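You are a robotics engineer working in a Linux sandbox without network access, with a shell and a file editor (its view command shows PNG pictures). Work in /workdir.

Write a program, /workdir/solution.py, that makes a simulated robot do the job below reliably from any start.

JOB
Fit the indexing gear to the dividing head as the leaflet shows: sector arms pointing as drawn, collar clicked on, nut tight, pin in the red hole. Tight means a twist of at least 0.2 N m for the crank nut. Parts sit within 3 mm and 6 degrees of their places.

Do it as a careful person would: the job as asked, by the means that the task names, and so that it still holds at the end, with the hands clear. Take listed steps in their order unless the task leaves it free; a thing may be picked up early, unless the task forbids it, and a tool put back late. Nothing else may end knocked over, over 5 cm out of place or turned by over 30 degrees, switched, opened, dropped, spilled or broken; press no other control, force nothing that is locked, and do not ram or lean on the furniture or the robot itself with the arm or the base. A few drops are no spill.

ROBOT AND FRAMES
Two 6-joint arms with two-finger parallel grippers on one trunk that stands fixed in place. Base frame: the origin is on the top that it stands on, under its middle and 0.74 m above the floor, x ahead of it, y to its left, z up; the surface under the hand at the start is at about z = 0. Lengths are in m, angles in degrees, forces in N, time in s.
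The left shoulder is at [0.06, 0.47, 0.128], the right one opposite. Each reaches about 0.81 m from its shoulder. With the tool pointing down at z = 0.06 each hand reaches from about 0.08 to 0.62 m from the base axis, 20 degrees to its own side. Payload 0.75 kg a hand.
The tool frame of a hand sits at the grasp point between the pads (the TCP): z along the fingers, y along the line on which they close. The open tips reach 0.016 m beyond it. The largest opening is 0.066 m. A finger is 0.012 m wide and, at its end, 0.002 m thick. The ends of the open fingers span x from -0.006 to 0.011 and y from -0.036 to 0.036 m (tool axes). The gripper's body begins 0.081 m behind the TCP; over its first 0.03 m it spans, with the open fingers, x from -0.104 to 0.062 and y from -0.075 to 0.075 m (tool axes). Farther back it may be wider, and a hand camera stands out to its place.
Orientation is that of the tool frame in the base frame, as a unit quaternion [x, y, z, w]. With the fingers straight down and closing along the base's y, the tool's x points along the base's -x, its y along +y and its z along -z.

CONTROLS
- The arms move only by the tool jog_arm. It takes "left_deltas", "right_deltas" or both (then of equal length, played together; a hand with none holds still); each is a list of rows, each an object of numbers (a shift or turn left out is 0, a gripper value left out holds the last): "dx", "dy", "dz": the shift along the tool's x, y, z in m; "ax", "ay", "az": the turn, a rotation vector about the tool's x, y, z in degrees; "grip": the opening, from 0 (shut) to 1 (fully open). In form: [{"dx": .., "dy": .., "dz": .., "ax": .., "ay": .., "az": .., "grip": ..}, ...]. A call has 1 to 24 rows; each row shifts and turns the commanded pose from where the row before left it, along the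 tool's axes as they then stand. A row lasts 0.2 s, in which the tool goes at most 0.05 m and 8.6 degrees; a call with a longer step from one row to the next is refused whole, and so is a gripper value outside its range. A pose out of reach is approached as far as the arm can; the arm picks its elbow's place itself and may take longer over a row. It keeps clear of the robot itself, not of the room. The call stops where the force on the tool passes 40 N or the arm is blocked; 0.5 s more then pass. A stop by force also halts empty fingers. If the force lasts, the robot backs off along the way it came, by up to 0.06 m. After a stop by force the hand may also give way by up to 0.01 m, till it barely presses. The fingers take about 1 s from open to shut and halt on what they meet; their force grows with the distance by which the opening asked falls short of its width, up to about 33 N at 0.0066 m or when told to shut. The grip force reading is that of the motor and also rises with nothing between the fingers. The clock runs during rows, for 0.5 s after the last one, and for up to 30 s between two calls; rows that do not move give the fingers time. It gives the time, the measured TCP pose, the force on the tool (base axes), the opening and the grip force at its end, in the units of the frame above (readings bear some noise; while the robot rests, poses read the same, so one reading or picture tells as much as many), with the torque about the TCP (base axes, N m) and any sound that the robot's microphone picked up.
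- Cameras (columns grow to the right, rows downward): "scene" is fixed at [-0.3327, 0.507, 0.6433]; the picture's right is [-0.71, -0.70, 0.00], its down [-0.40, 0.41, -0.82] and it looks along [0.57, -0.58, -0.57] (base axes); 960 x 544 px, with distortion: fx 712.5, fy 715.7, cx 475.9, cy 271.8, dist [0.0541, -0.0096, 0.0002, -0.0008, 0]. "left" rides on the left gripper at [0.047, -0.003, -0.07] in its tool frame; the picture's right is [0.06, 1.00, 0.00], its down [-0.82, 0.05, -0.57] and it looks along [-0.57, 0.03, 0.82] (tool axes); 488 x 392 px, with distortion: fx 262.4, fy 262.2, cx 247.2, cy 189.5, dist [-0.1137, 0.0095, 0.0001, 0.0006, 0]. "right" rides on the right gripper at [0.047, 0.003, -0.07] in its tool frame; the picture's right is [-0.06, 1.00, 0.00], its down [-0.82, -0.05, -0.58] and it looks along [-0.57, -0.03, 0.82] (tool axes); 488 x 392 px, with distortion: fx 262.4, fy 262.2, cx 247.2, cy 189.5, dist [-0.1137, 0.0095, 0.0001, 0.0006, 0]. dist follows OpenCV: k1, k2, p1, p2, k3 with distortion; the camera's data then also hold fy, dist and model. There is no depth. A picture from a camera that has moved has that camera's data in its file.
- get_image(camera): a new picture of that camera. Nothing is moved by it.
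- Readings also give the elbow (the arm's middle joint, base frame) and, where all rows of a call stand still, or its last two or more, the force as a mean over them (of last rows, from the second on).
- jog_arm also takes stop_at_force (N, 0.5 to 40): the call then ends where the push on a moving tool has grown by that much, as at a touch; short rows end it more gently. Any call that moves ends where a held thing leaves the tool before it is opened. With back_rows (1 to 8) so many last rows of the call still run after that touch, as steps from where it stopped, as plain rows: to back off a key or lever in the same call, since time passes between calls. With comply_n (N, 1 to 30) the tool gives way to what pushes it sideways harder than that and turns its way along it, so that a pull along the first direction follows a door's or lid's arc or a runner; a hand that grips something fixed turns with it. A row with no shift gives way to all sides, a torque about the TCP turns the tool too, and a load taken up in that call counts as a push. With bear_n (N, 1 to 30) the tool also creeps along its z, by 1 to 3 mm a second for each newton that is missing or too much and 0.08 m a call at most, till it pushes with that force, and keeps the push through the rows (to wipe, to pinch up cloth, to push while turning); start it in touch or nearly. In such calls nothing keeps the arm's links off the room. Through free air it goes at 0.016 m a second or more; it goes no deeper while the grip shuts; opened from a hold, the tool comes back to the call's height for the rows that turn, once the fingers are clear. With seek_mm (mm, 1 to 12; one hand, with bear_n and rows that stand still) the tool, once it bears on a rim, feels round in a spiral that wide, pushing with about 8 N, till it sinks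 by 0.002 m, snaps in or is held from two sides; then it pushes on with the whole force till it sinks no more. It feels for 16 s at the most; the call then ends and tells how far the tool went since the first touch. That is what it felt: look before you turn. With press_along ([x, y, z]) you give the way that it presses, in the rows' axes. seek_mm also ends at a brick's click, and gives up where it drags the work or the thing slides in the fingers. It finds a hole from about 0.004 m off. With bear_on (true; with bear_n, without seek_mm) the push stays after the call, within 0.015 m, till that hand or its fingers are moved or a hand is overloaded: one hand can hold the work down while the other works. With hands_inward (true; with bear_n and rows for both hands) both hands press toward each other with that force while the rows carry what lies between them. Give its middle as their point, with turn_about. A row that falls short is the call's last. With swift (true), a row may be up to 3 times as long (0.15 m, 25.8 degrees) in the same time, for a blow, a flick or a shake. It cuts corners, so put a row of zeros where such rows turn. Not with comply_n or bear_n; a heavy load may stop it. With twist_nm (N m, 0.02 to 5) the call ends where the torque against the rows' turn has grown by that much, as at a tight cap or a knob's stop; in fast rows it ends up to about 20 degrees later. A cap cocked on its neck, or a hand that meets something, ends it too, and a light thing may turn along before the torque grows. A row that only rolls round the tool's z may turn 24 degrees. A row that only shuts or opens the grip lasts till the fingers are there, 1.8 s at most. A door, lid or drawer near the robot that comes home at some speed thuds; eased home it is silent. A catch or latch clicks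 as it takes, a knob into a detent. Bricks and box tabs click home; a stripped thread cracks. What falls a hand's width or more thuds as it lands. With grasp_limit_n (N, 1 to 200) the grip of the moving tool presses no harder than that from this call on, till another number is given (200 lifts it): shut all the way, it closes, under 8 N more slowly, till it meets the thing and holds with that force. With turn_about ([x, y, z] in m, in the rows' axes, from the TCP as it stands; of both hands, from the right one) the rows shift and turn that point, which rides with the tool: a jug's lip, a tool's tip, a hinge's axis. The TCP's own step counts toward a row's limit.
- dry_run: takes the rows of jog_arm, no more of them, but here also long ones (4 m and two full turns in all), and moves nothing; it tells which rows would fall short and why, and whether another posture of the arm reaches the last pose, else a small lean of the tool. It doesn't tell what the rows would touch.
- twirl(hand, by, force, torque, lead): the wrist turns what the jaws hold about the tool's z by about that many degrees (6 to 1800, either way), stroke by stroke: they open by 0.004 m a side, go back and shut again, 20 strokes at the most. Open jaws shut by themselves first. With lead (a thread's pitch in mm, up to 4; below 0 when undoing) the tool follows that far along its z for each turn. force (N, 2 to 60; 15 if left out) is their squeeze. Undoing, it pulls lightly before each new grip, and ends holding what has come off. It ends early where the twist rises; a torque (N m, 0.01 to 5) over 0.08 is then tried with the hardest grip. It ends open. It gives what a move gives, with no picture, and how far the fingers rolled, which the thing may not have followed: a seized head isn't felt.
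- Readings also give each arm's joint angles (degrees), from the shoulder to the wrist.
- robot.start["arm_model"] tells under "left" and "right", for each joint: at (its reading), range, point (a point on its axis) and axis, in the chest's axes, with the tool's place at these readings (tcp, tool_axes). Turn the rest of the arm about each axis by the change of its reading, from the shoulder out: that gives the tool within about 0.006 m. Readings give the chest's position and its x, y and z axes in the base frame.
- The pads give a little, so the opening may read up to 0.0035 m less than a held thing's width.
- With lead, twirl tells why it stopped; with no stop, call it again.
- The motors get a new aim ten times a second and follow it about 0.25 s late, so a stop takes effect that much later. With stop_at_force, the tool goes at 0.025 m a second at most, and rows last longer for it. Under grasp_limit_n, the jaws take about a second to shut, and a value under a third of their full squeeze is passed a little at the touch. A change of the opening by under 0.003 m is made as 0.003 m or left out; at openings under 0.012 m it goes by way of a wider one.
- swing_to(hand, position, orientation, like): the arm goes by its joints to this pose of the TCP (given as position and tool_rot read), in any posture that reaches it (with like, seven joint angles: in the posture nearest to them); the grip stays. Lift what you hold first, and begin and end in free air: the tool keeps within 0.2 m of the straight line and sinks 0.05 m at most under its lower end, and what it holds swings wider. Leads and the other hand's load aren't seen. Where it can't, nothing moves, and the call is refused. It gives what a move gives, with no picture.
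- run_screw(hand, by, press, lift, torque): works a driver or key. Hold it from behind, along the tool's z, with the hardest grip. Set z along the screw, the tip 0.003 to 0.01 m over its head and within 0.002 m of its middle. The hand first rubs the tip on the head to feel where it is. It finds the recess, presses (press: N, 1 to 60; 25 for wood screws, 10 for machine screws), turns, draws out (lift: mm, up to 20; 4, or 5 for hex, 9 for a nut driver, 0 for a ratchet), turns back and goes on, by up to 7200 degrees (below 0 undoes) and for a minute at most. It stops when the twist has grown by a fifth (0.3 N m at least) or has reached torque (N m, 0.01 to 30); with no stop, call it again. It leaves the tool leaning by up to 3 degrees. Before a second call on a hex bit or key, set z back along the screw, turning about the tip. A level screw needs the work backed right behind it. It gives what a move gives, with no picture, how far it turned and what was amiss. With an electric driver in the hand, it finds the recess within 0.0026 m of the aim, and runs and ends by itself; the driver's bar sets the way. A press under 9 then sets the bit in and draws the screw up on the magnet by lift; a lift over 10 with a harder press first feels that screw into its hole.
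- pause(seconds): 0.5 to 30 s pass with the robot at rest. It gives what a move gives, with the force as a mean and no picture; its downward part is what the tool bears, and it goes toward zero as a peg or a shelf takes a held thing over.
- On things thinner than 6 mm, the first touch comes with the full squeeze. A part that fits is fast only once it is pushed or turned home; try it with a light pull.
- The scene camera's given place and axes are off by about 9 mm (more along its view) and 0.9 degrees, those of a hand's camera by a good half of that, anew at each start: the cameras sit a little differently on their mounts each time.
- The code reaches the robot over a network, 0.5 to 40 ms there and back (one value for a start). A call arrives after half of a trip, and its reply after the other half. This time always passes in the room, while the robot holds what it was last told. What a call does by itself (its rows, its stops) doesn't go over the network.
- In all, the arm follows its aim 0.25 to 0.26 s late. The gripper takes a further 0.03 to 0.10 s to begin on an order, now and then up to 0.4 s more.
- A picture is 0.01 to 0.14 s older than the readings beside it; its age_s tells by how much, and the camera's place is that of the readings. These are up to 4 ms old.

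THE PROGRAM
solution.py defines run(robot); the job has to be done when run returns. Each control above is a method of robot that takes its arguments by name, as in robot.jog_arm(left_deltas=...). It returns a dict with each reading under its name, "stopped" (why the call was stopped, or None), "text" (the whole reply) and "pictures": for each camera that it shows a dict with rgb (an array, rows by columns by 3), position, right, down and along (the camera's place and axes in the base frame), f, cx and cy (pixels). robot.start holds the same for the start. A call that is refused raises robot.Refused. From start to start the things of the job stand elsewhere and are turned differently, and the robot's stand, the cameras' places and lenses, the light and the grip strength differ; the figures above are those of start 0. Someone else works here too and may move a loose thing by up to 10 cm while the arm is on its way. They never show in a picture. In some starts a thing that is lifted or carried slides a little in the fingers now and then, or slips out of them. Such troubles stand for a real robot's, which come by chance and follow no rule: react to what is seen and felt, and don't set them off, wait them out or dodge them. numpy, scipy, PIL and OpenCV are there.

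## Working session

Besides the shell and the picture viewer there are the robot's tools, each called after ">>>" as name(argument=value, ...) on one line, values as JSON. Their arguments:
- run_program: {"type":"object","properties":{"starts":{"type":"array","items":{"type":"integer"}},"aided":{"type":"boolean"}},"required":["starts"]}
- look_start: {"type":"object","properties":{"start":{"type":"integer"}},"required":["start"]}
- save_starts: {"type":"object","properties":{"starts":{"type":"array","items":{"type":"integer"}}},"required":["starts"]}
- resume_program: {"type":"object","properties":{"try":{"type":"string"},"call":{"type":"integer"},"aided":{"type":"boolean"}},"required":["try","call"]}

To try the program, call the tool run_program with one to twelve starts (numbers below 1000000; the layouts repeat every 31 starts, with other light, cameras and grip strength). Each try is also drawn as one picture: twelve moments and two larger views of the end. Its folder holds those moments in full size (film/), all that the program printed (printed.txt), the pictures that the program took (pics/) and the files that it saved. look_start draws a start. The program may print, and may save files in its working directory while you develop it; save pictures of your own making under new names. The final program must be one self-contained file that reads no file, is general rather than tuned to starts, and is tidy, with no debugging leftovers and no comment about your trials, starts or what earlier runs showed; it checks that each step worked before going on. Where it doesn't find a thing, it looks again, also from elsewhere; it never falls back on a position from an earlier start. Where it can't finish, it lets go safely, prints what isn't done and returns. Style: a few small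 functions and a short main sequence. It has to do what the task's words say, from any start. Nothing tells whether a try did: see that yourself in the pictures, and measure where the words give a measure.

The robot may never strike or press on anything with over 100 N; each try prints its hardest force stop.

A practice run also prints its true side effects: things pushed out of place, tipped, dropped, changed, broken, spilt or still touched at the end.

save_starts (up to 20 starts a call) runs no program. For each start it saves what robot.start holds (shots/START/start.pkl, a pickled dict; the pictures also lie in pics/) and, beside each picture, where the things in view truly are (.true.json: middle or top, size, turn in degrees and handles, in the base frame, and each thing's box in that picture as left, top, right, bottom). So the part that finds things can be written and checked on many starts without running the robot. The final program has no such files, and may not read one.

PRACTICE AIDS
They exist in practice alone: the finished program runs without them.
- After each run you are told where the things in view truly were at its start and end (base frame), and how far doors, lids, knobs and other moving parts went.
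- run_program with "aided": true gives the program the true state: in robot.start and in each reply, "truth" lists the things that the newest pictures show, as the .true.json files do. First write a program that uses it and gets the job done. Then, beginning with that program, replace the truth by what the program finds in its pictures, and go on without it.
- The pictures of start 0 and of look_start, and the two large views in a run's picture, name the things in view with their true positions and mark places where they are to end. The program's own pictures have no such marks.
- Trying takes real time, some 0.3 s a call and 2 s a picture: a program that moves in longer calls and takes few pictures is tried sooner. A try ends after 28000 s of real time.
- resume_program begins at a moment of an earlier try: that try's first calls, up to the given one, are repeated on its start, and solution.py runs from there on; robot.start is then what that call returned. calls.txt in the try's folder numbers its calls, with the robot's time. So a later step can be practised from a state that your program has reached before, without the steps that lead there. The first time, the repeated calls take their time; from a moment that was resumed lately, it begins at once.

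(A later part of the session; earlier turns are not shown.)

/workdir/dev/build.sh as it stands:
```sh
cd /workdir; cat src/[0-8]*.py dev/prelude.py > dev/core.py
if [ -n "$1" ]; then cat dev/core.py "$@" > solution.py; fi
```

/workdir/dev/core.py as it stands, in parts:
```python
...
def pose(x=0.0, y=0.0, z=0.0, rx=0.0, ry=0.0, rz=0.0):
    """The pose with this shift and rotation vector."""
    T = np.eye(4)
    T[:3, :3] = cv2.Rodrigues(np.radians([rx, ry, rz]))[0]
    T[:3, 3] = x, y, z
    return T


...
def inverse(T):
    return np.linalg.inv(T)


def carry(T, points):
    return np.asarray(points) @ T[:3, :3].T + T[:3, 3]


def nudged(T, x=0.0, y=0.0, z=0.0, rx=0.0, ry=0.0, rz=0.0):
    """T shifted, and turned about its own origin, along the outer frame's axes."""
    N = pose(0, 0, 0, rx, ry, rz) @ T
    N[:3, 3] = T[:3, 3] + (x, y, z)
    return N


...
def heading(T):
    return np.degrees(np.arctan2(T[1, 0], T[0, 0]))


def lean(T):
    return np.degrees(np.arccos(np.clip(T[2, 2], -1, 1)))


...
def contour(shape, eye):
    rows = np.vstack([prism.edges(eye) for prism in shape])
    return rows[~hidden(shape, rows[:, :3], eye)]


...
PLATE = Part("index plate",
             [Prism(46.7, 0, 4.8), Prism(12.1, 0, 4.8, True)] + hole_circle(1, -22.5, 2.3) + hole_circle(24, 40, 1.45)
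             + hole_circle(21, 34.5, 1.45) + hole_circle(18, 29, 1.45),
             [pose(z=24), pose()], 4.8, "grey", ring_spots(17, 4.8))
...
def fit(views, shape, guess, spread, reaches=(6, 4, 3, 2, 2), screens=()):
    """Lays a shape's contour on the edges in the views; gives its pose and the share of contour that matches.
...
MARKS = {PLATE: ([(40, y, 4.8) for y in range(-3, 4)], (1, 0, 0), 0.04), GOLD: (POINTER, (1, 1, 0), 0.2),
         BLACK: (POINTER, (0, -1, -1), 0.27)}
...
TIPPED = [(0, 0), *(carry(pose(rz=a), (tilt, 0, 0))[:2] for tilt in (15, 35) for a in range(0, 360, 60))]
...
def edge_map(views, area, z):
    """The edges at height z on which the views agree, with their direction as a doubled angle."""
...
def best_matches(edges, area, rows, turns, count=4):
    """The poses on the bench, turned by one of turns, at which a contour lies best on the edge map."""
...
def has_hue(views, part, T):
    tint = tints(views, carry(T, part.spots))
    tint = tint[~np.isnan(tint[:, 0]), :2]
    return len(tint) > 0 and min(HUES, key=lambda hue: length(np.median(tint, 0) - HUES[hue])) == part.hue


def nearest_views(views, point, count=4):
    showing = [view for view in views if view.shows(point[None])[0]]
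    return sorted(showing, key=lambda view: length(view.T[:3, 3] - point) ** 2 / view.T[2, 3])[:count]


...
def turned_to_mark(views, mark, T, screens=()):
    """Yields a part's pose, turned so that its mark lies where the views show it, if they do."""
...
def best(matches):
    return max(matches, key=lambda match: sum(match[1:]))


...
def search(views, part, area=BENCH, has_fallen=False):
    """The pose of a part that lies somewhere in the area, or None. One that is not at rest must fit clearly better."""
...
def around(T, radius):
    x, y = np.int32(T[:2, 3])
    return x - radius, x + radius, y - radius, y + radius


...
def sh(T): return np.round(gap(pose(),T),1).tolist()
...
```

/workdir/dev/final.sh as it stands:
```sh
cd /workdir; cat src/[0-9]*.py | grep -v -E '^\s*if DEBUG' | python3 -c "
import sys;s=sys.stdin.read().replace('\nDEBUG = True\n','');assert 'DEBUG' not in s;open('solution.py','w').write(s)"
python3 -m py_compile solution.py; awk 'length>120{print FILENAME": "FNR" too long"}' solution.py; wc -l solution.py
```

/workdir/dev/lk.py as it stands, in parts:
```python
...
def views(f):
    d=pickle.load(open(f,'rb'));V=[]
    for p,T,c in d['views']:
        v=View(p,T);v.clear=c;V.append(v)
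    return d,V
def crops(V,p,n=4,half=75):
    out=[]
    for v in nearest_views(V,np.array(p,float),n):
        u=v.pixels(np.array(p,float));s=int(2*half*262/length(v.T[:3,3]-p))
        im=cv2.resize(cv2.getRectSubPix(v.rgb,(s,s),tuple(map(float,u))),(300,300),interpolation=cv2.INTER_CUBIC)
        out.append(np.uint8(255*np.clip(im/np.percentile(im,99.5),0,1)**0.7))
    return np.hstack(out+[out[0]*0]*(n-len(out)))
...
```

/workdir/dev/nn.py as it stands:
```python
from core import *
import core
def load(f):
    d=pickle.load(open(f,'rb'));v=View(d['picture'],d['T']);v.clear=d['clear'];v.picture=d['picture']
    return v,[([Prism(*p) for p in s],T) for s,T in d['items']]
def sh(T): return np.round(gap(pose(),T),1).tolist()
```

```bash
cd /workdir && for f in $(grep -l "passed its limit" runs/0[45]*/printed.txt); do echo "== $f"; grep -B3 -A2 "passed its limit" $f | cut -c1-150 | head -8; done 2>/dev/null | tail -90; cat src/40_model.py
```

```text
== runs/046_start43/printed.txt
  close 54 [ 0.4  0.5  0.1  0.  -0.1 -0.1] 0.87
  close 55 [-0.1  0.1 -0.1  0.1 -0.1 -0.5] 0.88
  close 56 [ 0.3 -0.  -0.1  0.1 -0.1 -0.9] 0.82
   [390 jog_arm] stopped in row 3 (left hand): the force on the tool passed its limit at 40 N (the readings are from after the stop); the commanded po
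  stop [-74.  -6. 146.  -0.  64. -30.] [-75.  -9. 146.   1.  65. -32.]
the left arm was stopped on its way
== runs/048_start54/printed.txt
  head [-0.9 -0.7 -0.2 -0.3 -0.1  0.6] 0.84
  inspect index pin [71, 72] [1.0, -2.2, 20.3, 0.1, 2.3, -0.0] 0.54 pla(190,10,59|-89,0) gol(181,0,67|-135,0) bla(181,20,71|135,0) cra(190,-8,82|-91,0
  come down 23.6 1
   [619 jog_arm] stopped in row 6 (right hand): the force on the tool passed its limit at 44 N (the readings are from after the stop); the commanded p
  stop [75. 22. 81. -2. 75.  1.] [75. 25. 82. -0. 72.  1.]
the right arm was stopped on its way
== runs/051_start55/printed.txt
  head [-0.5  0.4 -0.3 -0.1  0.1  0.1] 0.88
  inspect spring collar [136, 137] [0.5, -1.8, 4.4, 0.6, -1.6, 0.0] 0.63 pla(190,10,59|-91,0) gol(180,0,67|-135,0) col(188,9,78|-62,157)
  come down 2.5 0
   [1087 jog_arm] stopped in row 5 (left hand): the force on the tool passed its limit at 40 N (the readings are from after the stop); the commanded p
  stop [-73.  27.  78.   0.  76.   4.] [-73.  27.  78.   1.  77.   4.]
  rise [-0.   1.4  0.5]
--
  head [-0.1 -1.   0.8  0.1  0.   0.1] 0.84
== runs/053_start40/printed.txt
EXP crank 12 (-51.0, -89.0)
EXP crank 0 (-51.0, -88.0)
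EXP crank -6 (-51.0, -89.0)
   [582 jog_arm] stopped in row 5 (left hand): the force on the tool passed its limit at 40 N (the readings are from after the stop); the commanded po
  stop [-76.  35.  63.   0.  79.  22.] [-77.  33.  64.   0.  80.  29.]
Traceback (most recent call last):
== runs/053_start67/printed.txt
EXP crank 12 (-175.0, -92.0)
EXP crank 0 (-174.0, -92.0)
EXP crank -6 (-174.0, -92.0)
   [599 jog_arm] stopped in row 6 (left hand): the force on the tool passed its limit at 40 N (the readings are from after the stop); the commanded po
  stop [-75.  35.  63.  -1.  82.  25.] [-75.  34.  64.   1.  84.  33.]
Traceback (most recent call last):
== runs/055_start87/printed.txt
   twist 0.25 88.9 [-92.0, -99.0]
   seat -90 0.25
   twist 0.11 89.2 [-92.0, -100.0]
   [575 jog_arm] stopped in row 7 (right hand): the force on the tool passed its limit at 40 N (the readings are from after the stop); the commanded p
  stop [ 74.  31.  69.  -4.  84. -74.] [ 75.  30.  69.  -3.  83. -46.]
   seat -46 -0.05
== runs/059_start136/printed.txt
  lay down [  80. -120.    0.] 0 0 [ 86.5  12.4 117.1   2.1  49.3   0.8]
  rise [-0.4 -0.9  2.2]
take index crank left True [-87.9  60.8  30.    1.8  91.    1.1] 0 34.1
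   [563 jog_arm] stopped in row 21 (left hand): the force on the tool passed its limit at 40 N (the readings are from after the stop); the commanded p
  stop [-81.  31.  72.   2.  80. -11.] [-87.  66.   8.   1. 107.   3.]
the left arm was stopped on its way
# ---------------------------------------------------------------- the arms' true geometry

SHOULDER, UPPER_ARM, FOREARM, HAND, OPEN = np.array([60, 470, 128]), (59.5, 0, 300), 300, 199.7, 66
TIP = np.array([3.5, 0, 15.7])
FINGER = np.array([(16.2, 19.7, -24), (8.36, 1.53, 16), (8.36, 0.07, 16), (-1.32, -0.08, 15.3), (-16, 4.1, -24.7)])


class Fingers:
    """The contour that the hand's camera sees of its fingers at an opening, from the middle of their tips."""
    hole = rim_only = True

    def __init__(self, width):
        self.lines = [(FINGER + (0, width / 2, 0)) * (1, side, 1) - TIP for side in (-1, 1)]

    def edges(self, eye):
        return np.array([np.r_[a + (b - a) * t, (b - a) / length(b - a)] for line in self.lines
                         for a, b, end in ((line[1], line[0], 0.5), (line[2], line[3], 0.9), (line[3], line[4], 0.5))
                         for t in np.linspace(0.1, end, 14)])

    def uncovered(self, view):
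        """Marks the pixels that the fingers leave clear; the view's pose is given from the tips' middle."""
        clear = np.ones_like(view.clear)
        for line in self.lines:
            corners = view.pixels(line)
            corners[[0, -1]] += 4 * (corners[[0, -1]] - corners[[1, -2]])
            cv2.fillPoly(clear, [np.int32(corners)], 0)
        return cv2.erode(clear, np.ones((9, 9)), borderValue=0)


class Linkage:
    """An arm's kinematics, with the errors of its joint readings and of its camera's mount."""

    def __init__(self, shoulder, mount):
        self.shoulder, self.mount = shoulder, mount
        self.errors = np.zeros(15)

    def forward(self, q):
        return (pose(*self.shoulder, rz=q[0]) @ pose(ry=q[1]) @ pose(*UPPER_ARM, ry=q[2]) @ pose(z=FOREARM, rz=q[3])
                @ pose(ry=q[4]) @ pose(z=HAND, rz=q[5]))

    def backward(self, T):
        wrist, upper = carry(T, (0, 0, -HAND)) - self.shoulder, length(UPPER_ARM)
        bend = np.arccos(np.clip((wrist @ wrist - upper ** 2 - FOREARM ** 2) / (2 * upper * FOREARM), -1, 1))
        kink = np.arctan2(UPPER_ARM[0], UPPER_ARM[2])
        lift = np.arctan2(length(wrist[:2]), wrist[2]) - np.angle(upper + FOREARM * np.exp(1j * bend))
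        q = np.degrees([np.arctan2(wrist[1], wrist[0]), lift - kink, bend + kink])
        R = (pose(rz=q[0]) @ pose(ry=q[1] + q[2]))[:3, :3].T @ T[:3, :3]
        return np.r_[q, np.degrees(np.arctan2([R[1, 2], length(R[:2, 2]), R[2, 1]], [R[0, 2], R[2, 2], -R[2, 0]]))]

    def elbow(self, q):
        return carry(pose(*self.shoulder, rz=q[0]) @ pose(ry=q[1]), (0, 0, UPPER_ARM[2]))

    def joint_error(self, q):
        return self.errors[:6] + np.r_[self.errors[6:9] * (q[:3] - (-0.15 * self.shoulder[1], 0, 95)) / 57, 0, 0, 0]

    def tips(self, q):
        """The true pose of the fingertips' middle at these joint readings."""
        return self.forward(q + self.joint_error(q)) @ pose(*TIP)

    def readings(self, T):
        q = self.backward(T @ pose(*-TIP))
        return q - self.joint_error(q)

    def camera(self, q):
        return self.tips(q) @ pose(*self.errors[9:]) @ self.mount

    def play(self, q):
        reach = length((self.forward(q)[:3, 3] - self.shoulder)[:2])
        return np.array([0.1, 0.35 + reach / 750, 0.42, 0.17, 0.2, 0.15])

    def line(self, start, end, pace, swing=8):
        """Tool poses along a straight line between two postures, which turn as the joints do."""
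        A, B = self.forward(start), self.forward(end)
        count = int(max(length(gap(A, B)[:3]) / pace, lean(inverse(A) @ B) / 3)) + 2
        while True:
            way = np.array([self.forward(q) for q in np.linspace(start, end, count)])
            way[:, :3, 3] = np.linspace(A[:3, 3], B[:3, 3], count)
            if (way[1:, :3, :3] * way[:-1, :3, :3]).sum((1, 2)).min() > 1 + 2 * np.cos(np.radians(swing)):
                return way
            count += count // 4 + 1


class HandView(View):
    """A picture from a hand's camera, placed by its arm's joint readings."""

    def __init__(self, picture, linkage, q, width):
        super().__init__(picture, linkage.mount)
        self.picture, self.linkage, self.q = picture, linkage, q
        self.clear = Fingers(width).uncovered(self)
        self.T = linkage.camera(q)


def bare_bench(view):
    """The bench from above: for each point its pixel, its brightness and whether it is seen to be bare."""
    pixels, weight = top_view(view, BENCH, 0)
    colour = cv2.GaussianBlur(np.float32(sample(view.rgb, pixels) / view.white), (0, 0), 1)
    grey = colour.mean(2) + 0.02
    bare = (weight > 0) & (grey > 0.5) & (np.ptp(colour, axis=2) < 0.3 * grey)
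    return pixels, grey, cv2.erode(np.float32(bare), np.ones((7, 7)))


def bare_spots(views):
    """Places on the bench that are bare for some way round."""
    free = cv2.erode(sum(bare_bench(view)[2] for view in views), np.ones((95, 95)), borderValue=0)
    return np.argwhere(free[::30, ::30]) * 30 + BENCH[::2]


def bench_marks(view):
    """Features of the bench's mottle: their places on the bench, their rays and their descriptors."""
    pixels, grey, bare = bare_bench(view)
    shade = cv2.GaussianBlur(np.log(grey) * bare, (0, 0), 5) / (cv2.GaussianBlur(bare, (0, 0), 5) + 1e-6)
    mottle = np.log(grey) - shade
    marks, descriptors = cv2.SIFT_create(2000, contrastThreshold=0.02).detectAndCompute(
        np.uint8(np.clip(128 + 1500 * mottle * bare, 0, 255)), np.uint8(cv2.erode(bare, np.ones((7, 7)))))
    if len(marks) < 10:
        return None
    places = np.array([mark.pt for mark in marks])
    return places, view.rays(sample(np.float32(pixels), places[None])[0]), descriptors


def shared_marks(views):
    """Rows of two views' numbers and their two rays to the same spot on the bench."""
    marks, rows = [(i, found) for i, view in enumerate(views) if (found := bench_marks(view))], []
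    for (i, first), (j, second) in combinations(marks, 2):
        pairs = np.array([(m.queryIdx, m.trainIdx) for m, rival in cv2.BFMatcher().knnMatch(first[2], second[2], 2)
                          if m.distance < 0.8 * rival.distance
                          and length(first[0][m.queryIdx] - second[0][m.trainIdx]) < 70])
        if len(pairs) >= 15:
            agree = cv2.findHomography(first[0][pairs[:, 0]], second[0][pairs[:, 1]], cv2.RANSAC, 1.5)[1].ravel() > 0
            rows += [np.r_[i, j, first[1][a], second[1][b]] for a, b in pairs[agree] if agree.sum() >= 12]
    return np.array(rows)


def calibrate(views):
    """Finds the arms' errors for which all views agree on a level bench, and corrects the views' poses."""
    linkages, rows = list(dict.fromkeys(view.linkage for view in views)), shared_marks(views)
    if len(rows) < 200:
        raise Trouble("too little of the bench was seen to calibrate the arms")
    expected = np.tile([1.5, 0.7, 0.8, 4, 2, 3, 0.1, 0.5, 0.5, 0.5, 0.3, 0.5, 0.3, 0.5, 0.1], len(linkages))

    def misfit(errors, scale):
        for linkage, own in zip(linkages, np.split(errors * expected, len(linkages))):
            linkage.errors = own
        T = np.array([view.linkage.camera(view.q) for view in views])[np.int32(rows[:, :2])]
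        rays = np.einsum("nkij,nkj->nki", T[..., :3, :3], rows[:, 2:].reshape(-1, 2, 3))
        spots = T[..., :2, 3] - rays[..., :2] * (T[..., 2, 3] / rays[..., 2])[..., None]
        off = (spots[:, 0] - spots[:, 1]) * 400 / T[..., 2, 3].sum(1, keepdims=True)
        return np.r_[0.5 * (off / np.hypot(1, length(off) / scale)[:, None]).ravel(), errors]

    errors = np.zeros(len(expected))
    for scale in (20, 4, 1):
        errors = least_squares(misfit, errors, args=(scale,), method="lm", ftol=1e-4).x
    if DEBUG: print("calibrate", len(rows), np.median(np.abs(misfit(errors, 100))) * 2, np.round(errors * expected, 2).tolist())
    misfit(errors, 1)
    for view in views:
        view.T = view.linkage.camera(view.q)


def find_mount(mount, pictures):
    """The camera's true pose from the fingertips, out of pictures that show the open fingers."""
    views, fingers = [View(picture, mount) for picture in pictures], Fingers(OPEN)
    shifts, rows = np.mgrid[-18:19, -14:15, -24:25].reshape(3, -1).T, fingers.edges(None)[::3]
    outward = np.sign(rows[:, 1:2] * (np.abs(rows[:, 4:5]) - 0.25)) * (0, 0.7, 0)
    light = sum(view.tones[..., 0] for view in views)
    beside, on = (np.vstack([sample(light, views[0].pixels(points + some[:, None])) for some in np.split(shifts, 37)])
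                  for points in (rows[:, :3] + outward, rows[:, :3] - outward))
    guess = pose(*shifts[(beside - on).sum(1).argmax()])
    T, share = fit(views, [fingers], guess, (3, 3, 3, 0.15, 0.1, 0.5), (4, 3, 2, 2))
    if DEBUG: print("mount", np.round(gap(pose(), T), 2), round(share, 2))
    return inverse(T) @ mount
```

```bash
cd /workdir && cat src/35_find.py src/25_parts.py; cat dev/lk.py
```

```text
# ---------------------------------------------------------------- finding things

BENCH = (-130, 510, -480, 480)
HUES = {"grey": (-0.03, -0.08), "gold": (0.06, 0.33), "brown": (0.25, 0.26), "red": (0.55, -0.05),
        "green": (-0.19, 0.27)}
# The points that tell how a part is turned, the mix of tints in which they stand out, and by how much at least.
MARKS = {PLATE: ([(40, y, 4.8) for y in range(-3, 4)], (1, 0, 0), 0.04), GOLD: (POINTER, (1, 1, 0), 0.2),
         BLACK: (POINTER, (0, -1, -1), 0.27)}
DOWEL_HOLE = ([(-22.5, y, 4.8) for y in (-1.5, 0, 1.5)], (0, 0, -1), 0.03)
# How a fallen part may lie if not upright, and at what heights.
UPSETS = {COLLAR: [pose(z=16.8, ry=90)], NUT: [pose(z=14, rx=180), pose(z=12.7, ry=90)],
          PIN: [pose(z=12, rx=180)], **dict.fromkeys((GOLD, BLACK), [pose(z=6.4, ry=-8.9) @ pose(rx=180)])}
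HEIGHTS = (0, 8, 16, 26, 38, 50, 61, 72, 86)
LEVEL = (3, 3, 0.3, 0.1, 0.1, 4)
TIPPED = [(0, 0), *(carry(pose(rz=a), (tilt, 0, 0))[:2] for tilt in (15, 35) for a in range(0, 360, 60))]


def top_view(view, area, z):
    """For a 1 mm grid over the area at height z: the pixel of each point, and how well the view shows it."""
    y, x = np.meshgrid(np.arange(area[2], area[3]), np.arange(area[0], area[1]))
    grid = np.dstack([x, y, np.full(x.shape, z)])
    pixels, distance = view.pixels(grid), length(grid - view.T[:3, 3])
    steep = (view.T[2, 3] - z) / distance
    return pixels, np.float32(sample(view.clear, pixels) * (steep > 0.5) * (200 * steep / distance) ** 2)


def edge_map(views, area, z):
    """The edges at height z on which the views agree, with their direction as a doubled angle."""
    total, weights = 0, 0.02
    for view in views:
        pixels, weight = top_view(view, area, z)
        tones = cv2.GaussianBlur(sample(view.tones, pixels), (0, 0), 0.7)
        slope = np.gradient(tones, axis=0) + 1j * np.gradient(tones, axis=1)
        total = total + weight * (slope ** 2).sum(2) / ((np.abs(slope) ** 2).sum(2) + 0.12)
        weights = weights + weight
    return total / weights


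def best_matches(edges, area, rows, turns, count=4):
    """The poses on the bench, turned by one of turns, at which a contour lies best on the edge map."""
    spectrum, best, best_turn = np.fft.fft2(edges), np.zeros(edges.shape), np.zeros(edges.shape)
    for turn in turns:
        points, ways = carry(pose(rz=turn), rows[:, :3]), carry(pose(rz=turn), rows[:, 3:])
        pattern = np.zeros_like(edges)
        pattern[tuple(np.int32(np.round(points[:, :2])).T)] = -(ways[:, 0] + 1j * ways[:, 1]) ** 2
        score = np.fft.ifft2(spectrum * np.fft.fft2(pattern).conj()).real / np.abs(pattern).sum()
        best_turn[score > best] = turn
        best = np.maximum(best, score)
    for _ in range(count):
        i, j = np.unravel_index(best.argmax(), best.shape)
        yield pose(area[0] + i, area[2] + j, rz=best_turn[i, j]), best[i, j]
        best[max(i - 12, 0):i + 13, max(j - 12, 0):j + 13] = 0


def find_leaflet(views):
    """The pose of the leaflet's face, from the line on which it stands."""
    area = (230, *BENCH[1:])
    foot = np.array([(0, y, 0, 0, 1, 0) for y in range(-210, 210)])
    return next(best_matches(edge_map(views, area, 0), area, foot, np.arange(-20, 20, 0.25)))[0] @ pose(ry=-54)


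def without_drawings(views, leaflet):
    """The views with the leaflet blanked out, so that what is drawn on it is not taken for a part."""
    for view in views:
        T = inverse(leaflet) @ view.T
        rays = view.rays(np.argwhere(view.clear)[:, ::-1]) @ T[:3, :3].T
        hits = T[:2, 3] - rays[:, :2] * T[2, 3] / np.minimum(rays[:, 2:], -1e-6)
        view.clear[view.clear > 0] = (np.abs(hits - (175, 0)) > (155, 205)).any(1)
    return views


def tints(views, points, screens=()):
    """How red, yellow and light each point is against the bench; nan where no view shows it."""
    found = [np.full((len(points), 3), np.nan)]
    for view in views:
        root = np.sqrt((sample(view.rgb, view.pixels(points)[None])[0] + 3.0) / view.white)
        light = root.mean(1, keepdims=True)
        found.append(np.where(view.shows(points, screens)[:, None], np.c_[-np.diff(root) / light, light], np.nan))
    return np.ma.median(np.ma.masked_invalid(found), 0).filled(np.nan)


def has_hue(views, part, T):
    tint = tints(views, carry(T, part.spots))
    tint = tint[~np.isnan(tint[:, 0]), :2]
    return len(tint) > 0 and min(HUES, key=lambda hue: length(np.median(tint, 0) - HUES[hue])) == part.hue


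def nearest_views(views, point, count=4):
    showing = [view for view in views if view.shows(point[None])[0]]
    return sorted(showing, key=lambda view: length(view.T[:3, 3] - point) ** 2 / view.T[2, 3])[:count]


def enough(part):
    """The share of its contour by which a part is known; bright on bright and black on black hardly show."""
    return {PIN: 0.36, BLACK: 0.43}.get(part, 0.53)


def turned_to_mark(views, mark, T, screens=()):
    """Yields a part's pose, turned so that its mark lies where the views show it, if they do."""
    spots, mix, least = mark
    turned = [T @ pose(rz=a) for a in np.arange(0, 360, 1.5)]
    tint = np.ma.masked_invalid([tints(views, np.array([carry(T, p) for T in turned]), screens) @ mix for p in spots])
    contrast = (tint - np.ma.median(tint)).filled(0).mean(0)
    if contrast.max() > least:
        yield turned[contrast.argmax()]


def turned_to_nose(views, T):
    """The head's pose, turned half round if need be, so that its y points to the dark spindle nose."""
    def brightness(T):
        nose = carry(T, (0, 60, 30))
        return np.mean([sample(view.rgb, view.pixels([[nose]])) / view.white for view in nearest_views(views, nose, 8)])

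    return min((T, T @ pose(rz=180)), key=brightness)


def likely_poses(views, part, area, rest):
    """Poses, resting in this way, at which the views show a part's outline and hue, each with a score."""
    shape = part.shape[:2] if part is PLATE else part.shape[1:2] if part is HEAD else part.shape
    rows = contour(shape, carry(inverse(rest), (0, 0, 1e4)))
    rows = np.c_[carry(rest, rows[:, :3]), rows[:, 3:] @ rest[:3, :3].T]
    turns = [0] if (part.is_round or part in (HEAD, PLATE)) and abs(rest[2, 2]) > 0.5 else range(0, 360, 4)
    for T, score in best_matches(edge_map(views, area, np.median(rows[:, 2])), area, rows, turns):
        near = nearest_views(views, (T @ rest)[:3, 3])
        guesses = [T @ pose(rz=a) for a in range(0, 180, 15)] if part is HEAD else [T @ rest]
        if part is PLATE:
            guesses = [*turned_to_mark(near, MARKS[part], T @ rest), *turned_to_mark(near, DOWEL_HOLE, T @ rest)][:1]
        yield from ((guess, score) for guess in guesses if has_hue(near, part, guess))


def best(matches):
    return max(matches, key=lambda match: sum(match[1:]))


def fit_tipped(views, part, guess):
    """The best fit of a part that may be tipped any way from the guess."""
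    spread = (4, 4, 4, 12, 12, 8)
    T, _ = best(fit(views, part.shape, nudged(guess, 0, 0, 0, *tip), spread, (10, 7, 5, 3)) for tip in TIPPED)
    return fit(views, part.shape, T, spread, (4, 3, 2, 2))


def search(views, part, area=BENCH, has_fallen=False):
    """The pose of a part that lies somewhere in the area, or None. One that is not at rest must fit clearly better."""
    flat = part.rests + (UPSETS.get(part, []) if has_fallen else [])
    seeds = [seed for rest in flat for seed in likely_poses(views, part, area, rest)]
    found = [(*fit(nearest_views(views, T[:3, 3]), part.shape, T, LEVEL, (4, 3, 2)), score) for T, score in seeds]
    if has_fallen:
        raised = [pose(z=z) @ rest for z in HEIGHTS[1:] for rest in flat[len(part.rests) - 1:]]
        seeds += [seed for rest in raised for seed in likely_poses(views, part, area, rest)]
    for T, score in sorted(seeds, key=lambda seed: -seed[1])[:0 if part is HEAD else 6 if has_fallen else 1]:
        found.append((*fit_tipped(nearest_views(views, T[:3, 3]), part, T), score - 0.1))
    if DEBUG > 1: print("  search", part.name, [(np.round([*T[:3, 3], heading(T), lean(T)]).astype(int).tolist(), round(float(s), 2), round(float(c), 2)) for T, s, c in sorted(found, key=lambda f: -f[1] - f[2])[:4]])
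    T, share, score = best(found + [(None, 0, 0)])
    if share < 0.55 or score < 0.1:
        return None
    return T @ pose(rz=np.degrees(np.arctan2(-T[2, 1], -T[2, 0]))) if part is PIN else T


def hole_circle(count, radius, size):
    turn = np.arange(count) * 2 * np.pi / count
    return [Prism([(radius * np.cos(a), radius * np.sin(a), size)], 0, 4.8, True, True) for a in turn]


class Part:
    """A shape, the poses in which it may rest, the height of its face, and points on it of a known hue."""

    def __init__(self, name, shape, rests, face, hue, spots, is_round=False):
        self.name, self.shape, self.rests, self.face = name, shape, rests, face
        self.hue, self.spots, self.is_round = hue, np.array(spots, float), is_round


def ring_spots(radius, z):
    return [carry(pose(rz=a), (radius, 0, z)) for a in range(0, 360, 30)]


# All frames have z along the spindle; x points to the red hole, or along the arm or the crank.
SECTOR = [Prism(18.9, 0, 3.5), Prism([(18, 0, 5), (42.6, 0, 2.8)], 0, 3.5), Prism([(27.7, 0, 3.1)], 3.5, 10.3),
          Prism(12.15, 0, 3.5, True)]
POINTER = [(x, 0, 3.5) for x in (21, 33, 36, 39, 42)]
HEAD = Part("dividing head",
            [Prism(box(-46, 46, -38, 38, 14.5), 0, 49.6, rim_only=True), Prism(30, 50, 56.5), Prism(11.8, 56.5, 68.5),
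             Prism(10, 70, 77.5), Prism(box(-5.7, 5.7, -4.1, 4.1, 2.5), 78, 85.5), Prism(4, 85.5, 94),
             Prism([(-22.5, 0, 2.3)], 56.5, 60.5)],
            [pose()], 56.5, "green", ring_spots(35, 50))
HEAD_BULK = [Prism(box(-67, 67, -40, 40, 6), 0, 14), Prism(box(-19, 19, 0, 47, 2), 0, 48),
             Prism(box(-12, 12, 0, 68, 2), 15, 42)]
LEAFLET = [Prism(box(0, 335, -228, 228, 1), -120, 3)]
PLATE = Part("index plate",
             [Prism(46.7, 0, 4.8), Prism(12.1, 0, 4.8, True)] + hole_circle(1, -22.5, 2.3) + hole_circle(24, 40, 1.45)
             + hole_circle(21, 34.5, 1.45) + hole_circle(18, 29, 1.45),
             [pose(z=24), pose()], 4.8, "grey", ring_spots(17, 4.8))
GOLD = Part("gold sector arm", SECTOR, [pose(z=16), pose()], 3.5, "gold", POINTER)
BLACK = Part("black sector arm", SECTOR, [pose(z=16), pose()], 3.5, "grey", POINTER)
COLLAR = Part("spring collar", [Prism(16.8, 0, 7.9), Prism(10.3, 0, 7.9, True)],
              [pose()], 8, "brown", ring_spots(13.6, 5), True)
CRANK = Part("index crank",
             [Prism([(0, 0, 12.9), (40, 0, 8.8)], 0, 7.8), Prism(box(-5.8, 5.8, -4.4, 4.4, 2), 0, 7.8, True, True),
              Prism([(40, 0, 3.8)], 0, 7.8, True, True)],
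             [pose()], 8, "grey", [(x, y, 8) for x in (12, 20, 28) for y in (-5, 5)])
NUT = Part("crank nut", [Prism(12.5, 4.1, 13.9), Prism(7.5, 0, 4.1), Prism(4.3, 0, 14, True, True)],
           [pose()], 14, "gold", ring_spots(8.5, 11), True)
PIN = Part("index pin", [Prism(7.5, -12, 12), Prism(3.4, -33, -12), Prism(1.4, -41, -33)],
           [pose(z=7.5, ry=90)], 0, "red", [(0, 0, z) for z in range(-6, 7, 3)], True)
BLOCK = Part("pin block", [Prism(box(-25, 25, -25, 25, 1), 0, 30)], [pose()], 30, "grey", ring_spots(18, 30))
PARTS = PLATE, GOLD, BLACK, COLLAR, CRANK, NUT, PIN


from nn import *
def views(f):
    d=pickle.load(open(f,'rb'));V=[]
    for p,T,c in d['views']:
        v=View(p,T);v.clear=c;V.append(v)
    return d,V
def crops(V,p,n=4,half=75):
    out=[]
    for v in nearest_views(V,np.array(p,float),n):
        u=v.pixels(np.array(p,float));s=int(2*half*262/length(v.T[:3,3]-p))
        im=cv2.resize(cv2.getRectSubPix(v.rgb,(s,s),tuple(map(float,u))),(300,300),interpolation=cv2.INTER_CUBIC)
        out.append(np.uint8(255*np.clip(im/np.percentile(im,99.5),0,1)**0.7))
    return np.hstack(out+[out[0]*0]*(n-len(out)))
if __name__=='__main__':
    d,V=views('runs/041_start19/look005.pkl')
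    cv2.imwrite('dev/a.png',np.vstack([crops(V,(228,205,12),half=55),crops(V,(315,96,9),half=60),crops(V,(295,-217,10),half=85)])[...,::-1])
```

```bash
cd /workdir && cat src/30_view.py | sed -n 1,200p
```

```text
# ---------------------------------------------------------------- pictures

class View:
    """A picture with its camera's pose; clear marks the pixels that no finger covers."""

    def __init__(self, picture, T):
        self.rgb, self.T = picture["rgb"], T
        self.K = np.array([[picture["f"], 0, picture["cx"]], [0, picture["fy"], picture["cy"]], [0, 0, 1]])
        self.dist = np.array(picture["dist"], float)
        self.clear = np.ones(self.rgb.shape[:2], np.uint8)
        grey = self.rgb[..., 1]
        self.white = np.median(self.rgb[grey >= np.percentile(grey, 70)], 0) + 1
        mix = np.float32([[0.33, 0.34, 0.33], [1.5, -1.5, 0], [0.6, 0.6, -1.2]])
        self.tones = cv2.GaussianBlur(np.sqrt(np.float32(self.rgb) + 8) @ mix.T, (0, 0), 0.7)

    def pixels(self, points):
        p = carry(inverse(self.T), points)
        x, y = np.moveaxis(np.clip(p[..., :2] / np.maximum(p[..., 2:], 1e-3), -1.4, 1.4), -1, 0)
        k1, k2, p1, p2, _ = self.dist
        r = x * x + y * y
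        k = 1 + k1 * r + k2 * r * r + 2 * p1 * y + 2 * p2 * x
        return np.stack([x * k + p2 * r, y * k + p1 * r], -1) * self.K.diagonal()[:2] + self.K[:2, 2]

    def rays(self, pixels):
        flat = cv2.undistortPointsIter(np.float64(pixels)[:, None], self.K, self.dist, None, None, (1, 20, 0))
        return np.c_[flat[:, 0], np.ones(len(flat))]

    def shows(self, points, screens=()):
        """Which points are in the picture, and not behind one of the screens, each a shape and its pose."""
        shown = sample(self.clear, self.pixels(points)[None])[0] > 0
        for shape, T in screens:
            shown &= ~hidden(shape, carry(inverse(T), points), carry(inverse(T), self.T[:3, 3]), 0.7)
        return shown


def sample(image, pixels):
    return cv2.remap(image, np.float32(pixels), None, cv2.INTER_LINEAR)


def nearest_edges(view, T, rows, reach):
    """Across each contour point, the likeliest edge: its pixel, its normal, how far off and how strong it is."""
    at = view.pixels(carry(T, rows[:, :3]))
    way = view.pixels(carry(T, rows[:, :3] + 0.1 * rows[:, 3:])) - at
    way /= length(way)[:, None] + 1e-9
    normal = way[:, ::-1] * (1, -1)
    offsets = np.arange(-reach - 1, reach + 1.1, 0.5)
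    line = at[:, None] + normal[:, None] * offsets[:, None]
    tones = sum(sample(view.tones, line + k * way[:, None]) for k in (-1, 0, 1)) / 3
    slope = length(tones[:, 2:] - tones[:, :-2])
    before, here, after = slope[:, :-2], slope[:, 1:-1], slope[:, 2:]
    peaks = here * (here >= before) * (here > after)
    best = np.arange(len(at)), (np.sqrt(peaks) * np.exp(-0.7 * (offsets[2:-2] / reach) ** 2)).argmax(1)
    bend = np.maximum(2 * here - before - after, 1e-6)
    off = offsets[2:-2][best[1]] + np.clip(0.25 * (after - before) / bend, -0.25, 0.25)[best]
    return at + normal * off[:, None], normal, off, peaks[best]


def visible_contour(view, shape, T, screens):
    rows = contour(shape, carry(inverse(T), view.T[:3, 3]))
    return rows[view.shows(carry(T, rows[:, :3]), screens)]


def fit(views, shape, guess, spread, reaches=(6, 4, 3, 2, 2), screens=()):
    """Lays a shape's contour on the edges in the views; gives its pose and the share of contour that matches.

    spread is how far each of the six nudges may be expected to go.
    """
    nudge, share = np.zeros(6), 0.0
    seen = [(view, rows) for view in views if len(rows := visible_contour(view, shape, guess, screens)) > 15]
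    for reach in reaches if seen else ():
        T = nudged(guess, *nudge)
        slopes, offs, strengths = [], [], []
        for view, rows in seen:
            edge, normal, off, strength = nearest_edges(view, T, rows, reach)
            moved = [view.pixels(carry(nudged(guess, *(nudge + step)), rows[:, :3])) for step in np.eye(6) * 0.01]
            slopes.append((((moved - edge) * normal).sum(-1) + off).T / 0.01)
            offs.append(off)
            strengths.append(strength)
        J, off, strength = np.vstack(slopes), np.concatenate(offs), np.concatenate(strengths)
        prior, step = 1 / np.square(spread), np.zeros(6)
        for scale in (reach, reach / 2, reach / 4, reach / 4):
            weight = np.minimum(strength / 0.5, 1) ** 2 / (1 + ((off - J @ step) / scale) ** 2)
            step = np.linalg.solve(J.T * weight @ J + np.diag(prior), J.T * weight @ off - prior * nudge)
        nudge += step
        share = np.mean((np.abs(off - J @ step) < 1) & (strength > 0.22))
    return nudged(guess, *nudge), share
```

```bash
cd /workdir && sh dev/build.sh && cat > /tmp/a.py <<'E'
from lk import *
import core
d,V=views('runs/059_start135/look003.pkl')
print(len(V),d['true'])
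cv2.imwrite('dev/a.png',crops(V,(248,83,28),half=75)[...,::-1])
core.DEBUG=2
import time;t=time.time()
print(search(V,PLATE,has_fallen=True),time.time()-t)
E
./py /tmp/a.py; sh dev/final.sh
```

```text
24 [([0.248, 0.083, 0.028], -58.0, 33, [-0.006, 0.062])]
  search index plate [([2, -2, 39, -94, 27], 0.29, 0.13), ([2, 3, 43, -95, 33], 0.22, 0.15), ([185, 30, 49, 153, 15], 0.2, 0.11), ([-12, 17, 24, 178, 0], 0.18, 0.13)]
None 24.88788366317749
1453 solution.py
```

View /workdir/dev/a.png

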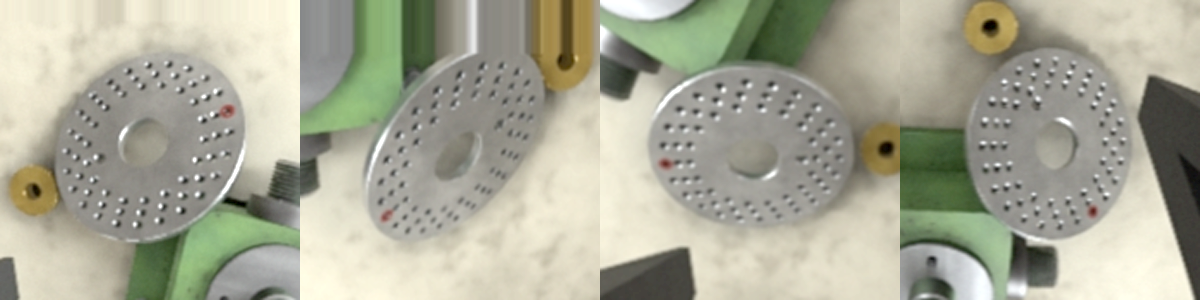

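```bash
cd /workdir && cat > /tmp/a.py <<'E'
from lk import *
import core,time
d,V=views('runs/059_start135/look003.pkl')
area=around(pose(250,80),170)
shape=PLATE.shape[:2]
for rest in [pose(z=z) for z in (8,16,26,38)]+[pose(z=26,ry=33),pose(z=16,ry=20),pose(z=33,ry=45)]:
    rows = contour(shape, carry(inverse(rest), (0, 0, 1e4)))
    rows = np.c_[carry(rest, rows[:, :3]), rows[:, 3:] @ rest[:3, :3].T]
    print(sh(rest))
    for T,score in best_matches(edge_map(V, area, np.median(rows[:, 2])), area, rows, range(0,360,10) if rest[2,2]<.99 else [0]):
        G=T@rest;near=nearest_views(V,G[:3,3])
        spread = (4, 4, 4, 12, 12, 8)
        F,s=best(fit(near, shape, nudged(G, 0, 0, 0, *tip), spread, (14,10, 7, 5, 3,2)) for tip in TIPPED)
        print('  ',G[:3,3],round(heading(G)),round(score,2),has_hue(near,PLATE,G),'->',F[:3,3],round(lean(F)),round(s,2),len(list(turned_to_mark(near,MARKS[PLATE],F))),len(list(turned_to_mark(near,MARKS[PLATE],G))))
E
./py /tmp/a.py
```

```text
[0.0, 0.0, 8.0, 0.0, 0.0, 0.0]
   [216. 138.   8.] 0 0.16 True -> [215.3 138.5  12. ] 14 0.24 0 0
   [91. 73.  8.] 0 0.16 True -> [91.  73.6  9.7] 20 0.13 0 0
   [192.  12.   8.] 0 0.15 True -> [191.   11.1  20.3] 45 0.28 1 1
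   [137. -74.   8.] 0 0.13 True -> [137.7 -76.9  11.1] 52 0.21 0 0
[0.0, 0.0, 16.0, 0.0, 0.0, 0.0]
   [189.  11.  16.] 0 0.15 True -> [185.6  10.9  24.3] 16 0.28 1 1
   [190.  25.  16.] 0 0.13 True -> [193.1  23.1  28.5] 32 0.33 1 1
   [190. -11.  16.] 0 0.12 False -> [191.7  -6.3  26.8] 22 0.33 1 1
   [252.  86.  16.] 0 0.11 True -> [249.7  85.2  25.6] 35 0.56 1 0
[0.0, 0.0, 26.0, 0.0, 0.0, 0.0]
   [181.  13.  26.] 0 0.15 True -> [181.5  13.1  31.7] 28 0.31 1 1
   [189.  36.  26.] 0 0.14 True -> [192.3  30.1  24.6] 38 0.28 0 1
   [189.  -8.  26.] 0 0.13 True -> [191.7  -5.9  27.1] 23 0.34 1 1
   [198.   8.  26.] 0 0.12 True -> [196.7   3.1  30.2] 34 0.29 1 1
[0.0, 0.0, 38.0, 0.0, 0.0, 0.0]
   [212.  12.  38.] 0 0.17 True -> [210.   12.   45.4] 8 0.27 1 1
   [176.  12.  38.] 0 0.17 True -> [181.2  11.8  32.6] 28 0.28 1 1
   [186.  30.  38.] 0 0.16 True -> [187.9  28.4  38. ] 23 0.27 1 1
   [186.  -5.  38.] 0 0.15 True -> [188.9  -1.8  36.9] 24 0.32 1 1
[0.0, 0.0, 26.0, 0.0, 33.0, 0.0]
   [186.  10.  26.] 150 0.18 True -> [182.3   9.2  31.7] 29 0.31 1 1
   [191.  -6.  26.] 40 0.16 True -> [191.1  -6.   30.9] 16 0.31 1 1
   [251.  86.  26.] -130 0.16 True -> [246.8  83.7  19. ] 48 0.31 0 1
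   [188.  26.  26.] 0 0.14 True -> [190.9  22.8  28.7] 33 0.28 1 1
[0.0, 0.0, 16.0, 0.0, 20.0, 0.0]
   [190.   5.  16.] 20 0.15 True -> [191.3   3.2  26.9] 22 0.31 1 1
   [190.  18.  16.] 50 0.14 True -> [190.3  21.7  28.9] 32 0.31 1 1
   [190. -19.  16.] 30 0.12 False -> [191.3 -19.6  25.9] 44 0.3 1 1
   [87. 77. 16.] -60 0.12 True -> [85.9 74.7 11.4] 15 0.15 0 0
[0.0, 0.0, 33.0, 0.0, 45.0, 0.0]
   [249.  86.  33.] -140 0.19 True -> [248.6  85.4  27.7] 61 0.34 0 1
   [187.  16.  33.] -160 0.17 True -> [187.4  18.   29.1] 63 0.28 1 1
   [191.   0.  33.] 50 0.16 True -> [192.1  -5.2  32.7] 12 0.27 1 1
   [199.  29.  33.] -160 0.16 True -> [197.3  30.   36.3] 37 0.3 1 1
```

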